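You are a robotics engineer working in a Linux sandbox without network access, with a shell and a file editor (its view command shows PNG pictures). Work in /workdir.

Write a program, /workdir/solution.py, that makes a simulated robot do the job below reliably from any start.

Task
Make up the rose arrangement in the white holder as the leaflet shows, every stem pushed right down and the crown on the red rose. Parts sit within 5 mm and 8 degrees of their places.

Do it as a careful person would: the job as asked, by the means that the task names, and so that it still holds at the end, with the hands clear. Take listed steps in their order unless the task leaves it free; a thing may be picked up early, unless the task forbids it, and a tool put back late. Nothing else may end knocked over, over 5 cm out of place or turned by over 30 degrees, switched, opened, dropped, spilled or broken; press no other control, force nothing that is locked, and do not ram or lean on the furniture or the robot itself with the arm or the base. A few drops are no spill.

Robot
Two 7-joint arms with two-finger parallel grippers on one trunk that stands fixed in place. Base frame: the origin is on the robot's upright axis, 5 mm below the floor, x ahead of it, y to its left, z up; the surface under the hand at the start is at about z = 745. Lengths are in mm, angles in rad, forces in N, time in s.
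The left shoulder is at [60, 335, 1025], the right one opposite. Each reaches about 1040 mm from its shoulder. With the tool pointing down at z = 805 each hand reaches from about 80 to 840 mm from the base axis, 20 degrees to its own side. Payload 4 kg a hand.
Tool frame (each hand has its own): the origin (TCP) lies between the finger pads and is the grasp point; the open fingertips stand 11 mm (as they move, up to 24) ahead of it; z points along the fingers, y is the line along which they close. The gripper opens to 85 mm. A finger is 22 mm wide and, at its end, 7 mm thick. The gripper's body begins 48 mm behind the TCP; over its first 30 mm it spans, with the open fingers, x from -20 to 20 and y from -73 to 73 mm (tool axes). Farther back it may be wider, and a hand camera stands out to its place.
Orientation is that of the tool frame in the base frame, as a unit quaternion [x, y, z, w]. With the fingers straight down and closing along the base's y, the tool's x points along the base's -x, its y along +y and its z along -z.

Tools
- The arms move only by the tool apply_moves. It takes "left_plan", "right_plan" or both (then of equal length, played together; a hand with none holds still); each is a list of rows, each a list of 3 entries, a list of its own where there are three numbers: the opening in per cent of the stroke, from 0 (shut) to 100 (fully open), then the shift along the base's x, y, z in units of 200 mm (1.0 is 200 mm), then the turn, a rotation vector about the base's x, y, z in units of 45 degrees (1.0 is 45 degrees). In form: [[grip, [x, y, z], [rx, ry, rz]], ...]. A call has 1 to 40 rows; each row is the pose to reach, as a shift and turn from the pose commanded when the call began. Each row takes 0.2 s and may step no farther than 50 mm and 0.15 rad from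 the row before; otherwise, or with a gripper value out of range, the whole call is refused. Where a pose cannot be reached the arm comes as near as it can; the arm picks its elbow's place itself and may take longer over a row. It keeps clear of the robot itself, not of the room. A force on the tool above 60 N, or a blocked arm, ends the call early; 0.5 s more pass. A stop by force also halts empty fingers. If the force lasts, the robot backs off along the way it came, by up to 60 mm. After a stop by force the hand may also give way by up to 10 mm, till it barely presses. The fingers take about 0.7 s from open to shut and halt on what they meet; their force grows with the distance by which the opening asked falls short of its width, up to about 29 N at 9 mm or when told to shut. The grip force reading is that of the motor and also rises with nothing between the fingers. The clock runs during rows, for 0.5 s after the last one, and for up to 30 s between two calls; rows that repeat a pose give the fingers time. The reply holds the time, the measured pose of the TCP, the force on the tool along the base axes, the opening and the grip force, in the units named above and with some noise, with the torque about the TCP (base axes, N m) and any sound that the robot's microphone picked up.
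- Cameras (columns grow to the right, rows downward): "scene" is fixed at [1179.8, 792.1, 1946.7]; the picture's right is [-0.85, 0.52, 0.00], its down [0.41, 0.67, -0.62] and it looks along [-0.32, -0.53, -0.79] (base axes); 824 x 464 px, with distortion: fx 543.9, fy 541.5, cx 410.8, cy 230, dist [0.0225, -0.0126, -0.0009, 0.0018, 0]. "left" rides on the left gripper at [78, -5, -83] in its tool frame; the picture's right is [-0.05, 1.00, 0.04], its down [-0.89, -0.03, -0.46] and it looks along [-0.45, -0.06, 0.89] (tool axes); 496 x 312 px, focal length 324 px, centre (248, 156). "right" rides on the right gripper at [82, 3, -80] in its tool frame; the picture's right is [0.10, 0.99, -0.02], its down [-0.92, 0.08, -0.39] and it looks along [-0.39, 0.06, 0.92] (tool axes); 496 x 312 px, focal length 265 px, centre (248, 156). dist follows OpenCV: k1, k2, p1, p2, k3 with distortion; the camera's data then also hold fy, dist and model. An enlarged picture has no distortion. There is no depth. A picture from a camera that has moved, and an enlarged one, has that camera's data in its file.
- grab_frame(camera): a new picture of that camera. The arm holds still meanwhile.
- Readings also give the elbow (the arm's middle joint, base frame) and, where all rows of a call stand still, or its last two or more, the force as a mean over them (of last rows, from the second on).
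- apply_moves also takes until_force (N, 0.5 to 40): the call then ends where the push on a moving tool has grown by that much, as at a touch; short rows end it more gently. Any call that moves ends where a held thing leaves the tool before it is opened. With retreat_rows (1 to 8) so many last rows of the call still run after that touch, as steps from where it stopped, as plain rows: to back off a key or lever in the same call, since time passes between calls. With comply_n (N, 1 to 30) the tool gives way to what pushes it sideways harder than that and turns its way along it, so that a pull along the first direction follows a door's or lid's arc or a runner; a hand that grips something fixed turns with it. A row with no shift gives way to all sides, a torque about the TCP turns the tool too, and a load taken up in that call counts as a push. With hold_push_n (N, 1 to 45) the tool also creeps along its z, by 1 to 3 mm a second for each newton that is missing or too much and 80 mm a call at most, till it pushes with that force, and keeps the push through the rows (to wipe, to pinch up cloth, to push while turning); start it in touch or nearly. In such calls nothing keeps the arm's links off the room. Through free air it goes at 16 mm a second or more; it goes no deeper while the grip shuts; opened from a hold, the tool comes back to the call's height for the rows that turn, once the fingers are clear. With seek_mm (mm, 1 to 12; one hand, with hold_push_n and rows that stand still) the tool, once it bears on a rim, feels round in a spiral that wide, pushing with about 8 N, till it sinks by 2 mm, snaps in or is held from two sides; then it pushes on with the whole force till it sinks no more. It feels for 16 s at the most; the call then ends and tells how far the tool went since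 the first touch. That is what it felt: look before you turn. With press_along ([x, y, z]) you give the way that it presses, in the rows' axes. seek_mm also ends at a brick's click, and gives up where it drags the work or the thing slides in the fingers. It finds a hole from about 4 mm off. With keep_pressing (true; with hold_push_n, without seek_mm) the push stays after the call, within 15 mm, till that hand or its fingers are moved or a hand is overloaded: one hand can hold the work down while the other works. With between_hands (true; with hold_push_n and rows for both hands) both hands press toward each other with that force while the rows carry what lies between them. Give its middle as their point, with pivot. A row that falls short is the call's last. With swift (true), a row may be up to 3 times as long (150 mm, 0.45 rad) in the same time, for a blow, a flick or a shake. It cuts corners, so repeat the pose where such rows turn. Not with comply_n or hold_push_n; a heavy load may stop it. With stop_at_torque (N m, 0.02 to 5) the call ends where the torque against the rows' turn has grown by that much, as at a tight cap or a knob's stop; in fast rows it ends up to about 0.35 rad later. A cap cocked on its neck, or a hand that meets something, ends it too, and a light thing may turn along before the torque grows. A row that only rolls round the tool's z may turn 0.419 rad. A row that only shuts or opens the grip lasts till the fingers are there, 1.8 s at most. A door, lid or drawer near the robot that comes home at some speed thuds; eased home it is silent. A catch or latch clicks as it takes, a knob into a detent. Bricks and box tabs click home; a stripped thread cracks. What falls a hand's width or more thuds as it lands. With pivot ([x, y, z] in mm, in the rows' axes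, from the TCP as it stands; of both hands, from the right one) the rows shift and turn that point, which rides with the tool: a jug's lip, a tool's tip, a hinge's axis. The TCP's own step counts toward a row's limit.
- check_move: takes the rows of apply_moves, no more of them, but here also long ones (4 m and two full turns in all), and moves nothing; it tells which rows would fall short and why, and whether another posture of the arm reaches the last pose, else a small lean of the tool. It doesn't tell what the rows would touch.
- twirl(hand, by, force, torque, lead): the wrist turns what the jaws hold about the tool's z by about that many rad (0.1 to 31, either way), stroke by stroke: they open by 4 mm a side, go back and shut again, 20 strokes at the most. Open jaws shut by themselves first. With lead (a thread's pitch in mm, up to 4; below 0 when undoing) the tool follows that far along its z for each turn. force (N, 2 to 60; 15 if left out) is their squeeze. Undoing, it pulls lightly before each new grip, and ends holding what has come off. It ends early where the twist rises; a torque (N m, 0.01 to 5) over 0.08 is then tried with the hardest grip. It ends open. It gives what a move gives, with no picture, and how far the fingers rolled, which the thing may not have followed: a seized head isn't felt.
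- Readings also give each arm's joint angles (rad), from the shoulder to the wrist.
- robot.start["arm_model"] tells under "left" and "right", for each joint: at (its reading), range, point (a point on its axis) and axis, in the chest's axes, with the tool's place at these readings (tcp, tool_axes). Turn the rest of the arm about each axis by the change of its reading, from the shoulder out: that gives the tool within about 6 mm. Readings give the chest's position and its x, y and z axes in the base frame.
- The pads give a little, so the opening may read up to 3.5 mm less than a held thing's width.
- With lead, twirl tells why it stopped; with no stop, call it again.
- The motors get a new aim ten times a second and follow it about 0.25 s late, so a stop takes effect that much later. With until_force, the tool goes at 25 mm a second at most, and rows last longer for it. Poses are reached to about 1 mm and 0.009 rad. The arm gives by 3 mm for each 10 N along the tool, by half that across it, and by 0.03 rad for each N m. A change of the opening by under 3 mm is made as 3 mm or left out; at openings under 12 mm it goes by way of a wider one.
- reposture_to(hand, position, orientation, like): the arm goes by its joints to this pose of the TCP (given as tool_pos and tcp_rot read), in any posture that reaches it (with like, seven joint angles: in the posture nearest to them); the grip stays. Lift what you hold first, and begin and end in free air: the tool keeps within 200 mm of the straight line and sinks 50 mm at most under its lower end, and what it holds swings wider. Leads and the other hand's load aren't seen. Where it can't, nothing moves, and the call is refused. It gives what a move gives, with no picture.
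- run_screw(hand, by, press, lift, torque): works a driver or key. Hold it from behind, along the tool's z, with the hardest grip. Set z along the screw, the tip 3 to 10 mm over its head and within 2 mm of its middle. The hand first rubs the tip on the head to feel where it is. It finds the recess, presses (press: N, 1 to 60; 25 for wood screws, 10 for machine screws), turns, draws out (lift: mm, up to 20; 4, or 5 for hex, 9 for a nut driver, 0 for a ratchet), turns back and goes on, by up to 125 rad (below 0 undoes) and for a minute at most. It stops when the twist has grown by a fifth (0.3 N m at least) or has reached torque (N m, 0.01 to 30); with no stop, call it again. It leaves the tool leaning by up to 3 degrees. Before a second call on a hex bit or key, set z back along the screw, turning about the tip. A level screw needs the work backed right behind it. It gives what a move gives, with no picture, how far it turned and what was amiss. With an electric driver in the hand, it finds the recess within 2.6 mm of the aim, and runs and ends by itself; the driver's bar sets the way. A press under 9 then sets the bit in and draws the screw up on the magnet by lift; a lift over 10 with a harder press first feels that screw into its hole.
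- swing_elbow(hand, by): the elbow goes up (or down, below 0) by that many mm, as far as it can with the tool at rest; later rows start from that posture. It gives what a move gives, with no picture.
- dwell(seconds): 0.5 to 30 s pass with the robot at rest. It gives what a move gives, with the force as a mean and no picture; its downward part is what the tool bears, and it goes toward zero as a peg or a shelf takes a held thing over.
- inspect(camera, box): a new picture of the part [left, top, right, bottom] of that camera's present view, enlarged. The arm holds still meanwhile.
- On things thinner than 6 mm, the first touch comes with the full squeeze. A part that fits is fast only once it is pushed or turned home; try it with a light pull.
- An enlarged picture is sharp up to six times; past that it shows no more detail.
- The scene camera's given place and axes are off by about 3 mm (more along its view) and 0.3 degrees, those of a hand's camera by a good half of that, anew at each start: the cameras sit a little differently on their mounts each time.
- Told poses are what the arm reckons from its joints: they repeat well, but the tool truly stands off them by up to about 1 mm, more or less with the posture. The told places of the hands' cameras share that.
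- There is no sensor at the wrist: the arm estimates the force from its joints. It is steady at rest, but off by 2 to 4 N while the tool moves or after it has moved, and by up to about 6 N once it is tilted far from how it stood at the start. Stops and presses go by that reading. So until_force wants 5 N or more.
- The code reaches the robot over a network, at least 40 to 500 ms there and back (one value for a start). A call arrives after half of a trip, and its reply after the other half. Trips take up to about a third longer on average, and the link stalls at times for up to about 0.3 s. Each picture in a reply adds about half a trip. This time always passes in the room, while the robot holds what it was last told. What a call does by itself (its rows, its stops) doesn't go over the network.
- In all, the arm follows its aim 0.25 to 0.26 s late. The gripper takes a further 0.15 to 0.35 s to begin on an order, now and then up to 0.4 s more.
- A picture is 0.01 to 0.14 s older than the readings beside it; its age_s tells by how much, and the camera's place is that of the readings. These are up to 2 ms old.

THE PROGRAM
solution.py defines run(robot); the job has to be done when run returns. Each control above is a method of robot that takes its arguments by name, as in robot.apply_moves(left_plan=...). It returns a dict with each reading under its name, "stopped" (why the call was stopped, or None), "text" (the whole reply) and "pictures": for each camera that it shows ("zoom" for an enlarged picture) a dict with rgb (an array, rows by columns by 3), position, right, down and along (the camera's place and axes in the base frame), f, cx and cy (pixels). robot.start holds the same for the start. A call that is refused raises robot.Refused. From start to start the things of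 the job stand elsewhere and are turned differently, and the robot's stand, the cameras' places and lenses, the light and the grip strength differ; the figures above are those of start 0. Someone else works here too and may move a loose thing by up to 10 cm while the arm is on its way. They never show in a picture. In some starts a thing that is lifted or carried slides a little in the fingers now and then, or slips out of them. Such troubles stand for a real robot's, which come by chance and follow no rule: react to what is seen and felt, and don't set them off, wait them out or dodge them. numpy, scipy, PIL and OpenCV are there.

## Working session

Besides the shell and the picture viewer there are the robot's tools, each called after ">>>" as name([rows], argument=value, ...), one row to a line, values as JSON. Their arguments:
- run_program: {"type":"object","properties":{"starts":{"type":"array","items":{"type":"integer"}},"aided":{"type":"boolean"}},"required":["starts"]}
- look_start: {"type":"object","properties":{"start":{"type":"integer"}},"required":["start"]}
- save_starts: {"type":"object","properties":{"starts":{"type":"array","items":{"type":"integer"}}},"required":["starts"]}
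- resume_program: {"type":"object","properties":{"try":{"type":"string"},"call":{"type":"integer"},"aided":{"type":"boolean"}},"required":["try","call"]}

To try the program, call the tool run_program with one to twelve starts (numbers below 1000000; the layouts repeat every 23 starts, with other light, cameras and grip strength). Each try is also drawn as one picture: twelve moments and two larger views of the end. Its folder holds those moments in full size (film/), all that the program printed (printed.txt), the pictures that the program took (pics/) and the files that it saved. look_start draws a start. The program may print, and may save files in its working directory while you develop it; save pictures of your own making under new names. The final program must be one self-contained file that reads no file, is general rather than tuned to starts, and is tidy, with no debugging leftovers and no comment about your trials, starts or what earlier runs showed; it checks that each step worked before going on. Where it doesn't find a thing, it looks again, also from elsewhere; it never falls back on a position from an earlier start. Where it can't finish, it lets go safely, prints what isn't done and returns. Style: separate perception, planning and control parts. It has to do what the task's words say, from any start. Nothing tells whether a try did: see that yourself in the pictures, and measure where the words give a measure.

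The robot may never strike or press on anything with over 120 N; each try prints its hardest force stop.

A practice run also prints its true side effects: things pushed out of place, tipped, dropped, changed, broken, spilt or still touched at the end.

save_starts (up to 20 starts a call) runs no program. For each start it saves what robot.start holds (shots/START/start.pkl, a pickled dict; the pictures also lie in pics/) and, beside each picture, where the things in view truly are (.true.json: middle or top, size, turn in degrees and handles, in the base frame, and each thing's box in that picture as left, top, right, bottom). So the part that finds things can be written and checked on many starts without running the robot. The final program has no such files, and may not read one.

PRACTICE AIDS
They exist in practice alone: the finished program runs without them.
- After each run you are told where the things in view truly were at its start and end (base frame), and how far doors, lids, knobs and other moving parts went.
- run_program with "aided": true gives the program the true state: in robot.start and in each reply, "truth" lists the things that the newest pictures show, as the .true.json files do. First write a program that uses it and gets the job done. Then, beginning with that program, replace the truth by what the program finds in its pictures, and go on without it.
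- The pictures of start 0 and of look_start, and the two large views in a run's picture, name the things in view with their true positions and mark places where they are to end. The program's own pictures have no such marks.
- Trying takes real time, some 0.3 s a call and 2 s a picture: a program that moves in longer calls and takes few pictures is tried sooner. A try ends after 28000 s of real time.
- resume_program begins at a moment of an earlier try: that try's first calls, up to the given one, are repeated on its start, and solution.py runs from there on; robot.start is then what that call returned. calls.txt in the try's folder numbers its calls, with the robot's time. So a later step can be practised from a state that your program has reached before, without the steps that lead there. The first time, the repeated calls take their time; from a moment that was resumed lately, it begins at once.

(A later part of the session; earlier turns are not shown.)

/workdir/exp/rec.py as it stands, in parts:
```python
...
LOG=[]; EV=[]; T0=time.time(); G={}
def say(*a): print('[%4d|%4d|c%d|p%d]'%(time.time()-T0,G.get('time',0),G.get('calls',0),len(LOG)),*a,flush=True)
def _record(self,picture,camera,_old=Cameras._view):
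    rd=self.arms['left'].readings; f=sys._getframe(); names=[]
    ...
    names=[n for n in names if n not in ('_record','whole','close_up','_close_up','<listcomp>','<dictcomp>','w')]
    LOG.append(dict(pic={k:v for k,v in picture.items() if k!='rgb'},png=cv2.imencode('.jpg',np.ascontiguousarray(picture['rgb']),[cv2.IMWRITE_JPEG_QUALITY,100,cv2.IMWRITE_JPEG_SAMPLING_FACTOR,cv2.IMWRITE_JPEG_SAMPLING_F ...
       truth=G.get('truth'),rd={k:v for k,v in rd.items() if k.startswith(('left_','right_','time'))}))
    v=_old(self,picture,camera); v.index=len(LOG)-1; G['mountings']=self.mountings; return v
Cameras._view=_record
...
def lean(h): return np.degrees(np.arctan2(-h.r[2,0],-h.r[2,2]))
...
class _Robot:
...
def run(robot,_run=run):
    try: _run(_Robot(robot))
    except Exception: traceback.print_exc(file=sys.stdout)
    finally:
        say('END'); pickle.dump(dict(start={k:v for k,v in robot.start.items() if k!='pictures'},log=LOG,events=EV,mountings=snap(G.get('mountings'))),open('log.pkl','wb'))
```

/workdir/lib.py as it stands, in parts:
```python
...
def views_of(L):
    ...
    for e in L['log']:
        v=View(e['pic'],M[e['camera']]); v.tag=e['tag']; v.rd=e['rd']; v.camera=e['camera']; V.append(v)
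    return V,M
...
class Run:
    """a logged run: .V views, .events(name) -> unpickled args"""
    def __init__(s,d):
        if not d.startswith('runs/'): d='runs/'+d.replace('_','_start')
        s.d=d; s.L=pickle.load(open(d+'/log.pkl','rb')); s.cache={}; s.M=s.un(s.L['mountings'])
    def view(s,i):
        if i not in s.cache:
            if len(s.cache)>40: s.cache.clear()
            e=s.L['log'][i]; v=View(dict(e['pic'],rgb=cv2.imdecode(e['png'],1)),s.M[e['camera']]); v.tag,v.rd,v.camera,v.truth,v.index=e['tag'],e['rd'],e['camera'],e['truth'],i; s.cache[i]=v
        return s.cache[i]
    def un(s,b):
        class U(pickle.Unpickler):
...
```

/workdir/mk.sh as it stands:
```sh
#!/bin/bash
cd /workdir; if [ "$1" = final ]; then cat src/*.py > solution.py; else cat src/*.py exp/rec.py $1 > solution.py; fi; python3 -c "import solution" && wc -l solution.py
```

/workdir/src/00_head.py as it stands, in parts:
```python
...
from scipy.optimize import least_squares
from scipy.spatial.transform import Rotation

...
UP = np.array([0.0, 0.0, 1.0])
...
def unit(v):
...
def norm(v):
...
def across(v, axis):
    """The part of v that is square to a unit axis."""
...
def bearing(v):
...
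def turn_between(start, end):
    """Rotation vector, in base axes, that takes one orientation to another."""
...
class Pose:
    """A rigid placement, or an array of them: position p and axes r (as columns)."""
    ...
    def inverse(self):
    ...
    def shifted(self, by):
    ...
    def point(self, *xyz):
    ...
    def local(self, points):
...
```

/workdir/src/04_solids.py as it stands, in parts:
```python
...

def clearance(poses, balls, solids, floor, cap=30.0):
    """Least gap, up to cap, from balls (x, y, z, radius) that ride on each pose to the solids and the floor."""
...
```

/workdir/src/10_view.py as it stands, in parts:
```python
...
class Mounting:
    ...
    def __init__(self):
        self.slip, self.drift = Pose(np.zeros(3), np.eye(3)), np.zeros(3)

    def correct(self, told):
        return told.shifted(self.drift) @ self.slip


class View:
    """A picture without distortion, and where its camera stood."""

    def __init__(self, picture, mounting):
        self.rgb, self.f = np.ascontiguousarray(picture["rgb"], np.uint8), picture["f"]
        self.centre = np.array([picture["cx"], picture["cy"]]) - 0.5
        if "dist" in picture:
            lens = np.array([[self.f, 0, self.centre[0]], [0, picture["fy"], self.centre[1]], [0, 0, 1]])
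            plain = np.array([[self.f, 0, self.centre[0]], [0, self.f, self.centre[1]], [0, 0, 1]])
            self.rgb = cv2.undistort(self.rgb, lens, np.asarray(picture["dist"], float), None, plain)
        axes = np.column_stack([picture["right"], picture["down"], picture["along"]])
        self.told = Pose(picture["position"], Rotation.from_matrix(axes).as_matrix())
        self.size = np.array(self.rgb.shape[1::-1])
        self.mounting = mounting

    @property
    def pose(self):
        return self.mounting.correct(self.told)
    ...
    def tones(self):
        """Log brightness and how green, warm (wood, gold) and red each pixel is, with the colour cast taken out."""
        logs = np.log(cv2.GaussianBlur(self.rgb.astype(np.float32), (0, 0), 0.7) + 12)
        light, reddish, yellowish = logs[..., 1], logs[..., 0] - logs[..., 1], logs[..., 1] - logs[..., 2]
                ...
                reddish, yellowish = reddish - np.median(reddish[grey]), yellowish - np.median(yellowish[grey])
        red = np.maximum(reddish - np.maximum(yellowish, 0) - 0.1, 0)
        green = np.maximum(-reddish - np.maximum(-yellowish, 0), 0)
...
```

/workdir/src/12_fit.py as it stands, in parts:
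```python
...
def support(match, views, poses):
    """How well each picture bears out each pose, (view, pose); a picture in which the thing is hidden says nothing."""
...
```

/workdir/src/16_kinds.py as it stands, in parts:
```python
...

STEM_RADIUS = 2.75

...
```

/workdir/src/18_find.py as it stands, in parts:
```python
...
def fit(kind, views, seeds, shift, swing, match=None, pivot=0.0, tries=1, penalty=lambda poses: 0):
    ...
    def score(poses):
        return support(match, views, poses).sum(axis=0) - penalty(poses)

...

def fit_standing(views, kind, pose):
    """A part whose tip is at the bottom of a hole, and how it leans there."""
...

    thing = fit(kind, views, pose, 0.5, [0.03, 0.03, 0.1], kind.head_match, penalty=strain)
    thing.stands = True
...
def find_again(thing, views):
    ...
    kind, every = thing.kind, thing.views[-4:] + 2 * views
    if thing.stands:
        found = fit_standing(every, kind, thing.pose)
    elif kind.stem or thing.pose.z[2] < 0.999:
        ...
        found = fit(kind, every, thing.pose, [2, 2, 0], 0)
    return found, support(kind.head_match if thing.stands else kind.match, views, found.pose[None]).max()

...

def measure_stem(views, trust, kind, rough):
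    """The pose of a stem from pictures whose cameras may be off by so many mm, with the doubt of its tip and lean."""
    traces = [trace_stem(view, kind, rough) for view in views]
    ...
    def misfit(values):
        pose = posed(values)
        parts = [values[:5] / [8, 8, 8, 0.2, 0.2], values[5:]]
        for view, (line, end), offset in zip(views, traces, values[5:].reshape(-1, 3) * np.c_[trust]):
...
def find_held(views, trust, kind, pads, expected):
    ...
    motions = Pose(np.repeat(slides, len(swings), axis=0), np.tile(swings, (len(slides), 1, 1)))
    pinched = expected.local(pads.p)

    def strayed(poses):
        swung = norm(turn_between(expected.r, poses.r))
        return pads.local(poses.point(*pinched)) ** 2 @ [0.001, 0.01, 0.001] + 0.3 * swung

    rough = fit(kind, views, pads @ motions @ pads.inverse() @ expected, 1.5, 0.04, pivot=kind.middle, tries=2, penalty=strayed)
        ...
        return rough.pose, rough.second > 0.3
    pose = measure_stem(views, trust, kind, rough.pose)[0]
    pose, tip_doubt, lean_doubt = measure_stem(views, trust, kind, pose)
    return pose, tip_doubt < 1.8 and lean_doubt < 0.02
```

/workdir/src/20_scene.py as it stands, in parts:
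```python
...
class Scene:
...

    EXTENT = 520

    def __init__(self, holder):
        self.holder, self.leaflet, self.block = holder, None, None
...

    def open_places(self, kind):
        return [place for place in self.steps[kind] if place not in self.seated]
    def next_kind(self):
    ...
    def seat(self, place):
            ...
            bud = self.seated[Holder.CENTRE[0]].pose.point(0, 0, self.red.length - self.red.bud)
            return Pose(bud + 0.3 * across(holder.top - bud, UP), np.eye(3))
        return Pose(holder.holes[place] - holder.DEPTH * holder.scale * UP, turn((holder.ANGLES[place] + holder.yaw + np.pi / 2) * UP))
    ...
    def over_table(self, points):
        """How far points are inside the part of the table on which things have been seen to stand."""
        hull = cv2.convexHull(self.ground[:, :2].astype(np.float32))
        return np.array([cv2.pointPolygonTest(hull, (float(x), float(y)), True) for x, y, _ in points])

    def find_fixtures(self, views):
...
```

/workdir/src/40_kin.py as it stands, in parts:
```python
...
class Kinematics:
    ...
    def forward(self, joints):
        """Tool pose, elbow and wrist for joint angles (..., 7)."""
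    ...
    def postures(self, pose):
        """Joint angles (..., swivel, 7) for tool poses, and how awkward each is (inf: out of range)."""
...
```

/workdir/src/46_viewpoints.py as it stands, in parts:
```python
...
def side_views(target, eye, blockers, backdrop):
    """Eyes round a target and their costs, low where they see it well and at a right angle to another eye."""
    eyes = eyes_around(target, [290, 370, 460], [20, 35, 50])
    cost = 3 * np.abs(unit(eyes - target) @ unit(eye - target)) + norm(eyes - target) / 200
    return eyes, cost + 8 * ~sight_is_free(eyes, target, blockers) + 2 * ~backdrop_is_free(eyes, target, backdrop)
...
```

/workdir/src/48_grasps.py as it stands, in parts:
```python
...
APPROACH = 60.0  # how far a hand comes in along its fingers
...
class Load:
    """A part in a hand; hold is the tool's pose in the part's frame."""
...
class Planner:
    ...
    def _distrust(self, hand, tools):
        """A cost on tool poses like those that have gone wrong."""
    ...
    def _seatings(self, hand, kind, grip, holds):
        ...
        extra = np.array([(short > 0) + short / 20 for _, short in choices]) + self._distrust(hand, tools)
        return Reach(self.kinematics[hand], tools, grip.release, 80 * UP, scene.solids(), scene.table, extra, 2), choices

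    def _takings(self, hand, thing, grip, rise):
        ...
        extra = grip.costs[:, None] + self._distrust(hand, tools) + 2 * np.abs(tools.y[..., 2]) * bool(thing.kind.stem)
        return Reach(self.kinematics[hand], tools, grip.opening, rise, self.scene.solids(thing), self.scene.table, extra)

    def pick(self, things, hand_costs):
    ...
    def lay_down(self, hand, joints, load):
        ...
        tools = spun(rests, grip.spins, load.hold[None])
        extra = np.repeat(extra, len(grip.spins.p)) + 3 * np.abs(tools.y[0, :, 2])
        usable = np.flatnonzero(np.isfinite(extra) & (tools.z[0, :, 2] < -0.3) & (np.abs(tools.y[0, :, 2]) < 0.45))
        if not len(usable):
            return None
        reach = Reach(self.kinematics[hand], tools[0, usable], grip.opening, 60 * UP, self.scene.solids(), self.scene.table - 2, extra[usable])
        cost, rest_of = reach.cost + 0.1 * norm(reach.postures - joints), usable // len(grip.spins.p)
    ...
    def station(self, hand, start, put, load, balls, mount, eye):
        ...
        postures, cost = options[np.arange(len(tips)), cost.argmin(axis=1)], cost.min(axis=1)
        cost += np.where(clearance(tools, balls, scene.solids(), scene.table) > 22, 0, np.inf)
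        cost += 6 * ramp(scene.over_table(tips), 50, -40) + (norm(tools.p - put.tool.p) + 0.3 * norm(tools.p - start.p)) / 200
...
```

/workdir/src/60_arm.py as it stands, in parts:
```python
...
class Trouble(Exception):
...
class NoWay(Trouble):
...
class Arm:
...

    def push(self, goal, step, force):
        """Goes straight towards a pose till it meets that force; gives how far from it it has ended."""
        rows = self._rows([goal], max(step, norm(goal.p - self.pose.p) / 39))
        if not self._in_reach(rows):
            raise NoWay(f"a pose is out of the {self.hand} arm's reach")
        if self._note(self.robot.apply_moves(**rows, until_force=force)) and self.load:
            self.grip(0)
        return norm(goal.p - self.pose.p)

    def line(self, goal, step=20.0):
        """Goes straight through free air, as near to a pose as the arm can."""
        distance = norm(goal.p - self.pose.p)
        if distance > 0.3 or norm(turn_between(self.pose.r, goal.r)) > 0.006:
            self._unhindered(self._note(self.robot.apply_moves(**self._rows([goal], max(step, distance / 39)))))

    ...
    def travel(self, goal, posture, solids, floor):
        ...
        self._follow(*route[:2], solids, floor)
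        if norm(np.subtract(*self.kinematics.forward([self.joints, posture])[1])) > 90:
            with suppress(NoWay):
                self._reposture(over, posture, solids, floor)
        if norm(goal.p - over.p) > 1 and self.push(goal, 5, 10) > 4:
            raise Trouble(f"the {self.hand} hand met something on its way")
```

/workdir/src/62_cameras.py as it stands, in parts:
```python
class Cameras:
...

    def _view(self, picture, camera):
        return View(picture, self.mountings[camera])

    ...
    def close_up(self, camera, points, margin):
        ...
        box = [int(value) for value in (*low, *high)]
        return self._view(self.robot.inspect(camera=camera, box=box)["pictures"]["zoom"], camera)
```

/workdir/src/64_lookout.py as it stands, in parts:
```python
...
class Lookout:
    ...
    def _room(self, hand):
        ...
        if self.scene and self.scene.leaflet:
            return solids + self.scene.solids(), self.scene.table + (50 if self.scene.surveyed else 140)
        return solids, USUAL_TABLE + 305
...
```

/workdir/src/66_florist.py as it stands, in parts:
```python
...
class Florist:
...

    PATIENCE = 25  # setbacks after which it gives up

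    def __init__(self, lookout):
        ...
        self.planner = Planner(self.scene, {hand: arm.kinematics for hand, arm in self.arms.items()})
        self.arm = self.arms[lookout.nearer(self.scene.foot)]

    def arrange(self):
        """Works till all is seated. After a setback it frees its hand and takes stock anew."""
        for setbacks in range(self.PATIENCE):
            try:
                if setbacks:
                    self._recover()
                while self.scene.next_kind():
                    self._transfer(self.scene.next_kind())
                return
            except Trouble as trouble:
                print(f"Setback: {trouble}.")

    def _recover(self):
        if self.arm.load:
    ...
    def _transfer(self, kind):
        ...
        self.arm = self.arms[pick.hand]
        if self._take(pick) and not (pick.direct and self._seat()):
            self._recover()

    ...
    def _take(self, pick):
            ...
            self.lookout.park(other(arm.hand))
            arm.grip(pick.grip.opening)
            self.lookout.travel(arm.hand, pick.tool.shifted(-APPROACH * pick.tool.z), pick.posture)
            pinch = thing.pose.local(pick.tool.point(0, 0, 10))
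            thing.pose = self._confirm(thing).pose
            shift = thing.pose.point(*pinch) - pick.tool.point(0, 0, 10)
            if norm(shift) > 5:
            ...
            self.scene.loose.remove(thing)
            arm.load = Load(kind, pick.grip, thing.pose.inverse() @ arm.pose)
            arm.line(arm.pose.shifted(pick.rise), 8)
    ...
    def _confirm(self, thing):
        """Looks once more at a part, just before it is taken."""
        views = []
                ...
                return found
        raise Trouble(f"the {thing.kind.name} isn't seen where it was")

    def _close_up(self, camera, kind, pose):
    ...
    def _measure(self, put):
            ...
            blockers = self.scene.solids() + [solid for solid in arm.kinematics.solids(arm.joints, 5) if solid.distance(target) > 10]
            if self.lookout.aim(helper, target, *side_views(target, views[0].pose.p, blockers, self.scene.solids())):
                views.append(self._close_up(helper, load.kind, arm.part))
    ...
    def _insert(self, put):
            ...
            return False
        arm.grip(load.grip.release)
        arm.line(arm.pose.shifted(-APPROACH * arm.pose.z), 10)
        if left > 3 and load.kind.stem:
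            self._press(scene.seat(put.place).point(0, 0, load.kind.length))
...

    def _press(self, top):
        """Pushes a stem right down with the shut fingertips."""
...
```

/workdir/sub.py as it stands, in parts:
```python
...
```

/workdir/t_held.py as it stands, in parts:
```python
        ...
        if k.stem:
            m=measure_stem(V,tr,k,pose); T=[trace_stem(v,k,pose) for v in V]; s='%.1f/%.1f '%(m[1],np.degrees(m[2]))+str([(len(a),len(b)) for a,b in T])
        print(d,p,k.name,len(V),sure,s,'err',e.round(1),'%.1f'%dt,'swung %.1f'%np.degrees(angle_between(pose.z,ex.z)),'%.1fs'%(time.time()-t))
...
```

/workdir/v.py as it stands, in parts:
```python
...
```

View /workdir/viz/a.png

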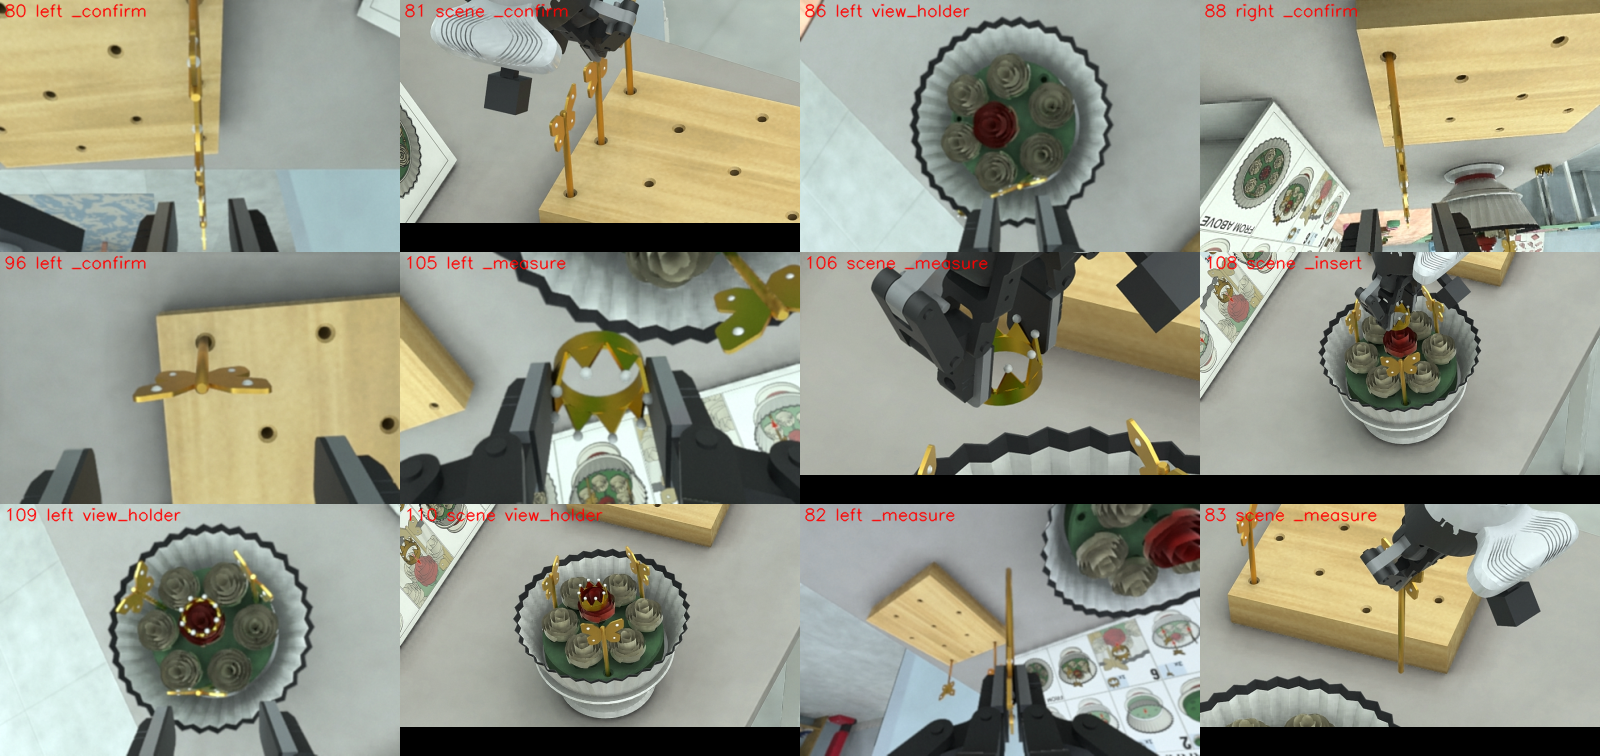

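```bash
cd /workdir
python3 - <<'E'
from sub import sub
sub('10','''        self.slip, self.drift = Pose(np.zeros(3), np.eye(3)), np.zeros(3)
''','''        self.slip, self.drift = Pose(np.zeros(3), np.eye(3)), np.zeros(3)
        self.casts = {False: [], True: []}
''')
sub('10','''        return told.shifted(self.drift) @ self.slip
''','''        return told.shifted(self.drift) @ self.slip

    def colour_cast(self, rgb, enlarged):
        """How reddish and yellowish grey looks in a picture; never far from the camera's first pictures."""
        light, tints = log_colours(rgb[::2, ::2])
        cast, earlier = np.zeros(2), self.casts[enlarged]
        for limit in (0.3, 0.12):
            grey = (norm(tints - cast) < limit) & (light > 4) & (rgb[::2, ::2].max(axis=2) < 248)
            if grey.mean() > 0.02:
                cast = np.median(tints[grey], axis=0)
        earlier.append(cast)
        usual = np.median(earlier[:7], axis=0)
        return cast if norm(cast - usual) < 0.06 else usual


def log_colours(rgb):
    """Log brightness, and the log ratios of red to green and of green to blue."""
    logs = np.log(cv2.GaussianBlur(rgb.astype(np.float32), (0, 0), 0.7) + 12)
    return logs[..., 1], -np.diff(logs, axis=2)
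''')
sub('10','def __init__(self, picture, mounting):','def __init__(self, picture, mounting, enlarged=False):')
sub('10','        self.mounting = mounting\n','        self.mounting, self.cast = mounting, mounting.colour_cast(self.rgb, enlarged)\n')
s=open('src/10_view.py').read(); a=s.index("        logs = np.log(cv2.GaussianBlur(self.rgb"); b=s.index("        red = np.maximum(reddish")
open('src/10_view.py','w').write(s[:a]+'''        light, tints = log_colours(self.rgb)
        reddish, yellowish = np.moveaxis(tints - self.cast, 2, 0)
'''+s[b:])
sub('62','''    def _view(self, picture, camera):
        return View(picture, self.mountings[camera])''','''    def _view(self, picture, camera, enlarged=False):
        return View(picture, self.mountings[camera], enlarged)''')
sub('62','["zoom"], camera)','["zoom"], camera, True)')
sub('exp/rec.py','def _record(self,picture,camera,_old','def _record(self,picture,camera,enlarged=False,_old')
sub('exp/rec.py','camera=camera,tag','camera=camera,enlarged=enlarged,tag')
sub('exp/rec.py','v=_old(self,picture,camera)','v=_old(self,picture,camera,enlarged)')
sub('exp/rec.py',"*a,flush=True)","*a,file=open('log.txt','a'))")
sub('exp/rec.py',"traceback.print_exc(file=sys.stdout)","say(traceback.format_exc()); print('CRASH')")
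sub('exp/rec.py',"    try: _run(_Robot(robot))","    import builtins; globals()['print']=lambda *a,**k:builtins.print(*a,**k) if k or not a[0].startswith('Setback') else say(*a)\n    try: _run(_Robot(robot))")
sub('lib.py',"s.M=s.un(s.L['mountings'])","""s.M=s.un(s.L['mountings'])
        if not hasattr(s.M['left'],'casts'):
            for m in s.M.values(): m.casts={False:[],True:[]}
            f0={}
            for i,e in enumerate(s.L['log']):
                e['enlarged']=abs(f0.setdefault(e['camera'],e['pic']['f'])-e['pic']['f'])>1
                if i<30: s.view(i)""")
sub('lib.py',"s.M[e['camera']]); v.tag,","s.M[e['camera']],e['enlarged']); v.tag,")
sub('lib.py',"v=View(e['pic'],M[e['camera']])","v=View(e['pic'],M[e['camera']],abs(e['pic']['f']-L['start']['pictures'][e['camera']]['f'])>1)")
sub('16','STEM_RADIUS = 2.75','STEM_RADIUS = 2.5')
# stem measurement with the pads as a further clue
sub('18','''def measure_stem(views, trust, kind, rough):
    """The pose of a stem from pictures whose cameras may be off by so many mm, with the doubt of its tip and lean."""''','''def measure_stem(views, trust, kind, rough, slid):
    """The pose of a held stem from pictures whose cameras may be off by so many mm, with the doubt of its tip and lean."""''')
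sub('18',"parts = [values[:5] / [8, 8, 8, 0.2, 0.2], values[5:]]","parts = [values[:5] / [8, 8, 8, 0.2, 0.2], values[5:], slid(pose) / [4, 0.9, 4]]")
sub('18','''    def strayed(poses):
        swung = norm(turn_between(expected.r, poses.r))
        return pads.local(poses.point(*pinched)) ** 2 @ [0.001, 0.01, 0.001] + 0.3 * swung
''','''    def slid(poses):
        return pads.local(poses.point(*expected.local(pads.p)))

    def strayed(poses):
        return slid(poses) ** 2 @ [0.001, 0.01, 0.001] + 0.3 * norm(turn_between(expected.r, poses.r))
''')
sub('18',"    pinched = expected.local(pads.p)\n","")
sub('18',"measure_stem(views, trust, kind, rough.pose)","measure_stem(views, trust, kind, rough.pose, slid)")
sub('18',"measure_stem(views, trust, kind, pose)","measure_stem(views, trust, kind, pose, slid)")
sub('t_held.py',"measure_stem(V,tr,k,pose)","measure_stem(V,tr,k,pose,lambda q:pads.local(q.point(*ex.local(pads.p))))")
sub('18','def fit_standing(views, kind, pose):','def fit_standing(views, kind, pose, match=None):')
sub('18','[0.03, 0.03, 0.1], kind.head_match,','[0.03, 0.03, 0.1], match or kind.head_match,')
sub('18','''    if thing.stands:
        found = fit_standing(every, kind, thing.pose)''','''    match = kind.head_match if thing.stands and isinstance(kind, Rose) else kind.match
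    if thing.stands:
        found = fit_standing(every, kind, thing.pose, match)''')
sub('18','support(kind.head_match if thing.stands else kind.match, views','support(match, views')
sub('46','''    """Eyes round a target and their costs, low where they see it well and at a right angle to another eye."""''','''    """Eyes round an upright target and their costs, low where they see it well and a quarter turn from another eye."""''')
sub('46',"3 * np.abs(unit(eyes - target) @ unit(eye - target))","4 * np.cos(bearing(eyes - target) - bearing(eye - target)) ** 2")
sub('66',"side_views(target, views[0].pose.p,","side_views(target, self.cameras.eye,")
# fence
sub('04','''def clearance(''','''class Fence:
    """All that lies farther than a margin outside the ground plan of some points."""

    middle, extent = np.zeros(3), np.inf

    def __init__(self, points, margin):
        self.sides = ConvexHull(points[:, :2]).equations - [0, 0, margin]

    def distance(self, points):
        return -np.max(points[..., :2] @ self.sides[:, :2].T + self.sides[:, 2], axis=-1)


def clearance(''')
sub('00','from scipy.spatial.transform','from scipy.spatial import ConvexHull\nfrom scipy.spatial.transform')
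sub('20','''        hull = cv2.convexHull(self.ground[:, :2].astype(np.float32))
        return np.array([cv2.pointPolygonTest(hull, (float(x), float(y)), True) for x, y, _ in points])
''','''        return Fence(self.ground, 0).distance(points)
''')
sub('20','''    def open_places(self''','''    def obstacles(self, without=None):
        """The solids, and the unknown room beyond the robot's place and the things."""
        return self.solids(without) + [Fence(np.vstack([self.ground, self.ROBOT_PLACE]), 150)]

    def open_places(self''')
sub('20',"    EXTENT = 520\n","    EXTENT = 520\n    ROBOT_PLACE = [(x, y, 0) for x, reach in ((-200, 760), (150, 760), (420, 560)) for y in (-reach, reach)]\n")
sub('64',"solids + self.scene.solids(), self.scene.table","solids + self.scene.obstacles(), self.scene.table")
sub('48',"80 * UP, scene.solids(), scene.table","80 * UP, scene.obstacles(), scene.table")
sub('48',"rise, self.scene.solids(thing), self.scene.table","rise, self.scene.obstacles(thing), self.scene.table")
sub('48',"60 * UP, self.scene.solids(), self.scene.table - 2","60 * UP, self.scene.obstacles(), self.scene.table - 2")
sub('48',"clearance(tools, balls, scene.solids(), scene.table) > 22","clearance(tools, balls, scene.obstacles(), scene.table) > 22")
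sub('48',"+ 3 * np.abs(tools.y[0, :, 2])\n","+ 3 * np.abs(tools.y[0, :, 2]) + self._distrust(hand, tools[0])\n")
sub('60','''        if norm(np.subtract(*self.kinematics.forward([self.joints, posture])[1])) > 90:
            with suppress(NoWay):
                self._reposture(over, posture, solids, floor)
''','''        for lift in (0, 60, 120):
            options, cost = self.kinematics.postures(over.shifted(lift * UP))
            if norm(np.subtract(*self.kinematics.forward([self.joints, posture])[1])) > 130 and np.isfinite(cost).any():
                with suppress(NoWay):
                    self._reposture(over.shifted(lift * UP), options[np.argmin(cost + 9 * norm(options - posture))], solids, floor)
                    self.line(over)
''')
sub('60','''    def line(self, goal, step=20.0):''','''    def lower(self, goal):
        """Goes gently down towards a pose till it bears on something, and then stops pressing."""
        before = self.readings["time"]
        behind = self.push(goal, 2, 7)
        if self.strained:
            self.line(self.pose.shifted(behind * UP), 2)

    def line(self, goal, step=20.0):''')
s=open('src/60_arm.py').read(); a=s.index("    def push(self"); b=s.index("    def line(self")
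open('src/60_arm.py','w').write(s[:a]+'''    def push(self, goal, step, force):
        """Goes straight towards a pose till it meets that force, and doesn't stay pressing; gives how far short it is."""
        rows = self._rows([goal], max(step, norm(goal.p - self.pose.p) / 39))
        if not self._in_reach(rows):
            raise NoWay(f"a pose is out of the {self.hand} arm's reach")
        stopped = self._note(self.robot.apply_moves(**rows, until_force=force))
        short = goal.p - self.pose.p
        if stopped and self.load:
            self.grip(0)
        elif not stopped and norm(short) > 2:
            self.line(self.pose.shifted(-0.85 * short), 2)
        return norm(short)

'''+s[b:])
sub('66','''        raise Trouble(f"the {thing.kind.name} isn't seen where it was")
''','''        if any(norm(thing.middle - place) < 6 for place in self.doubted):
            return thing
        self.doubted.append(thing.middle)
        raise Trouble(f"the {thing.kind.name} isn't seen where it was")
''')
sub('66','''"""Looks once more at a part, just before it is taken."""''','''"""Looks once more at a part just before it is taken. A place that a new survey has borne out is trusted."""''')
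sub('66',"self.arm = self.arms[lookout.nearer(self.scene.foot)]","self.arm, self.doubted = self.arms[lookout.nearer(self.scene.foot)], []")
sub('66','''        arm.grip(load.grip.release)
        arm.line(arm.pose.shifted(-APPROACH * arm.pose.z), 10)
''','''        arm.let_go(load.grip.release)
''')
sub('66','''                arm.grip(pick.grip.opening)
                arm.line(tool.shifted(-APPROACH * tool.z))
''','''                arm.let_go(pick.grip.opening)
''')
sub('60','''    def push(self, goal''','''    def let_go(self, opening):
        self.grip(opening)
        self.line(self.pose.shifted(-APPROACH * self.pose.z), 8)

    def push(self, goal''')
sub('66','''    def _press(self, top):''','''    def _lay_down(self):
        arm = self.arm
        for _ in range(4):
            put = self.planner.lay_down(arm.hand, arm.joints, arm.load)
            if put:
                with self._trying(put.tool):
                    self.lookout.travel(arm.hand, put.tool.shifted(25 * UP), put.posture)
                    arm.push(put.tool.shifted(-3 * UP), 2, 6)
                    return arm.let_go(arm.load.grip.opening)
        raise Trouble(f"there is no place to lay the {arm.load.kind.name} down")

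    def _press(self, top):''')
sub('66',"arm.load = Load(kind, pick.grip, thing.pose.inverse() @ arm.pose)","arm.load = Load(kind, pick.grip, hold)")
sub('66','''            pinch = thing.pose.local(pick.tool.point(0, 0, 10))
            thing.pose = self._confirm(thing).pose
            shift = thing.pose.point(*pinch) - pick.tool.point(0, 0, 10)''','''            hold = thing.pose.inverse() @ pick.tool
            thing.pose = self._confirm(thing).pose
            shift = (thing.pose @ hold).point(0, 0, 10) - pick.tool.point(0, 0, 10)''')
sub('20',"return Pose(bud + 0.3 * across(holder.top - bud, UP), np.eye(3))","return Pose(bud, np.eye(3))")
sub('66',"PATIENCE = 25","PATIENCE = 8")
sub('exp/rec.py',"        say('END');","""        try:
            if G.get('truth'): G['truth']=robot.grab_frame(camera='scene')['truth']
        except Exception: pass
        say('END');""")
sub('exp/rec.py',"log=LOG,events=EV","end=G.get('truth'),log=LOG,events=EV")
E
python3 t_held.py 012_5 012_2; python3 t_plan.py 0 9 14 17; ./mk.sh
```

```text
012_5 24 frill 2 False  err [-0.8  1.7 -2.7] 1.3 swung 1.5 0.2s
012_5 25 frill 3 True  err [-0.6  0.9 -0.7] 0.8 swung 0.9 0.3s
012_5 32 cream rose 2 False 5.4/4.5 [(0, 0), (19, 1)] err [-1.  -0.6  1.2] 3.2 swung 4.9 0.1s
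012_5 33 cream rose 3 False 1.4/1.4 [(0, 0), (19, 1), (19, 1)] err [ 0.1  0.5 -0.4] 0.9 swung 2.6 0.2s
012_5 40 cream rose 2 False 4.8/4.9 [(0, 0), (19, 1)] err [-0.3 -0.3  1.2] 1.6 swung 5.6 0.2s
012_5 41 cream rose 3 False 1.3/2.8 [(0, 0), (19, 1), (19, 1)] err [ 0.2 -0.7  0.2] -1.2 swung 2.9 0.2s
012_5 62 cream rose 2 False 2.0/3.4 [(17, 1), (19, 1)] err [ 0.4  1.8 -1.2] -0.1 swung 1.7 0.2s
012_5 63 cream rose 3 False 0.7/1.7 [(17, 1), (19, 1), (19, 1)] err [-0.1  0.2  0.6] -0.4 swung 1.3 0.3s
012_2 23 frill 2 True  err [-0.7  0.3 -0. ] 1.7 swung 1.7 0.2s
012_2 30 cream rose 2 False 1.0/2.0 [(8, 1), (18, 1)] err [-0.3  0.5 -0.4] -0.8 swung 2.3 0.1s
012_2 31 cream rose 3 True 0.7/0.6 [(8, 1), (17, 1), (19, 1)] err [-0.3  0.3 -0.1] -0.3 swung 2.7 0.2s
012_2 38 cream rose 2 False 6.7/6.3 [(19, 1), (0, 0)] err [-0.9 -1.2  0.3] -0.6 swung 0.5 0.1s
012_2 39 cream rose 3 True 0.7/0.4 [(19, 1), (0, 0), (17, 1)] err [-1.  -0.3  0.2] 0.6 swung 1.5 0.2s
012_2 46 cream rose 2 True 0.8/0.8 [(15, 1), (16, 1)] err [-0.8 -0.7  0.5] 1.2 swung 1.3 0.1s
012_2 53 cream rose 2 False 0.9/2.8 [(15, 1), (17, 1)] err [-1.   0.5  0.4] 0.2 swung 1.0 0.2s
012_2 54 cream rose 3 True 0.6/0.4 [(16, 1), (17, 1), (19, 1)] err [-1.  -0.1  0.6] 0.3 swung 1.1 0.2s
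012_2 61 cream rose 2 True 0.8/0.7 [(15, 1), (17, 1)] err [-0.3  0.1  0.3] -0.0 swung 1.0 0.1s
012_2 68 cream rose 2 True 0.8/0.7 [(16, 1), (16, 1)] err [-0.  -0.   0.2] 0.4 swung 2.1 0.2s
012_2 75 red rose 2 True 0.8/0.4 [(29, 1), (28, 1)] err [0.  0.  0.5] -0.1 swung 1.0 0.2s
012_2 76 red rose 3 True 0.6/0.2 [(29, 1), (28, 1), (31, 1)] err [-0.1 -0.2  0.9] -0.2 swung 0.9 0.2s
012_2 84 butterfly 2 True 1.4/0.2 [(44, 1), (42, 1)] err [ 0.2 -0.2  0.2] 0.3 swung 1.1 0.1s
012_2 92 butterfly 2 True 0.9/0.3 [(44, 1), (42, 1)] err [-0.3 -0.5 -0. ] -0.4 swung 1.5 0.1s
012_2 99 butterfly 2 False 1.1/1.9 [(44, 1), (43, 1)] err [-0.4 -1.5 -3.5] -0.6 swung 0.4 0.1s
012_2 100 butterfly 3 False 0.7/1.6 [(44, 1), (44, 1), (44, 1)] err [-0.3  0.7  1.1] -0.6 swung 0.1 0.2s
012_2 107 crown 2 True  err [-1.8  0.9 -0.2] 0.1 swung 1.3 0.1s
0 7 Lfr_0/0(0) Rcr_35/0(2) Rcr_55/12(3) Rcr15/0(0) Rcr25/0(0) Rcr25/0(1) RLAY164,w21,t119(15) Rcr_55/24(5) Rre25/0(0) Rbu20/0(0) Rbu20/0(0) Rbu-30/0(2) Lcr_-10/0(1)
9 7 Lfr_0/0(0) Lcr_35/0(1) Rcr_65/24(5) Rcr15/0(0) Rcr25/0(0) Rcr25/0(1) RLAY95,w55,t89(12) Lcr_25/0(2) Lre15/0(0) Rbu30/0(1) Rbu40/0(1) Rbu-10/0(1) Lcr_-10/0(1)
14 7 Lfr_0/0(0) Lcr15/0(0) Lcr15/0(0) Lcr15/0(0) LLAY150,w21,t105(14) Lcr_45/12(3) Lre15/0(0) Lbu10/0(0) Lbu10/0(0) Lbu10/0(0) Lcr_10/0(0)
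17 6 Lfr_0/0(0) Lcr_25/0(0) Lcr_25/0(0) Lcr_25/0(1) Rcr_25/24(5) Lcr15/0(1) Lcr15/0(0) Lre_25/0(1) Rbu40/0(2) Rbu-40/0(2) Lbu-30/0(3) Lcr_20/0(1)
2116 solution.py
```

```bash
cd /workdir && python3 - <<'E'
from sub import sub
sub('66',"            if self.lookout.aim(helper, target, *side_views(target, self.cameras.eye,","            eye = views[support(load.kind.match, views, pose[None]).argmax()].pose.p\n            if self.lookout.aim(helper, target, *side_views(target, eye,")
s=open('src/66_florist.py').read(); a=s.index("        for setbacks in range"); b=s.index("    def _recover")
open('src/66_florist.py','w').write(s[:a]+'''        for setbacks in range(self.PATIENCE):
            try:
                if setbacks:
                    self._recover()
                while self.scene.next_kind():
                    self._transfer(self.scene.next_kind())
                return
            except Trouble as trouble:
                print(f"Setback: {trouble}.")

'''+s[b:])
sub('66','''(pick.direct and self._seat()):
            self._recover()''','''(pick.direct and self._seat()):
            raise Trouble(f"the {kind.name} has to be laid down and taken anew")''')
sub('66',"PATIENCE = 8","PATIENCE = 9")
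E
./mk.sh
```

```text
2117 solution.py
```

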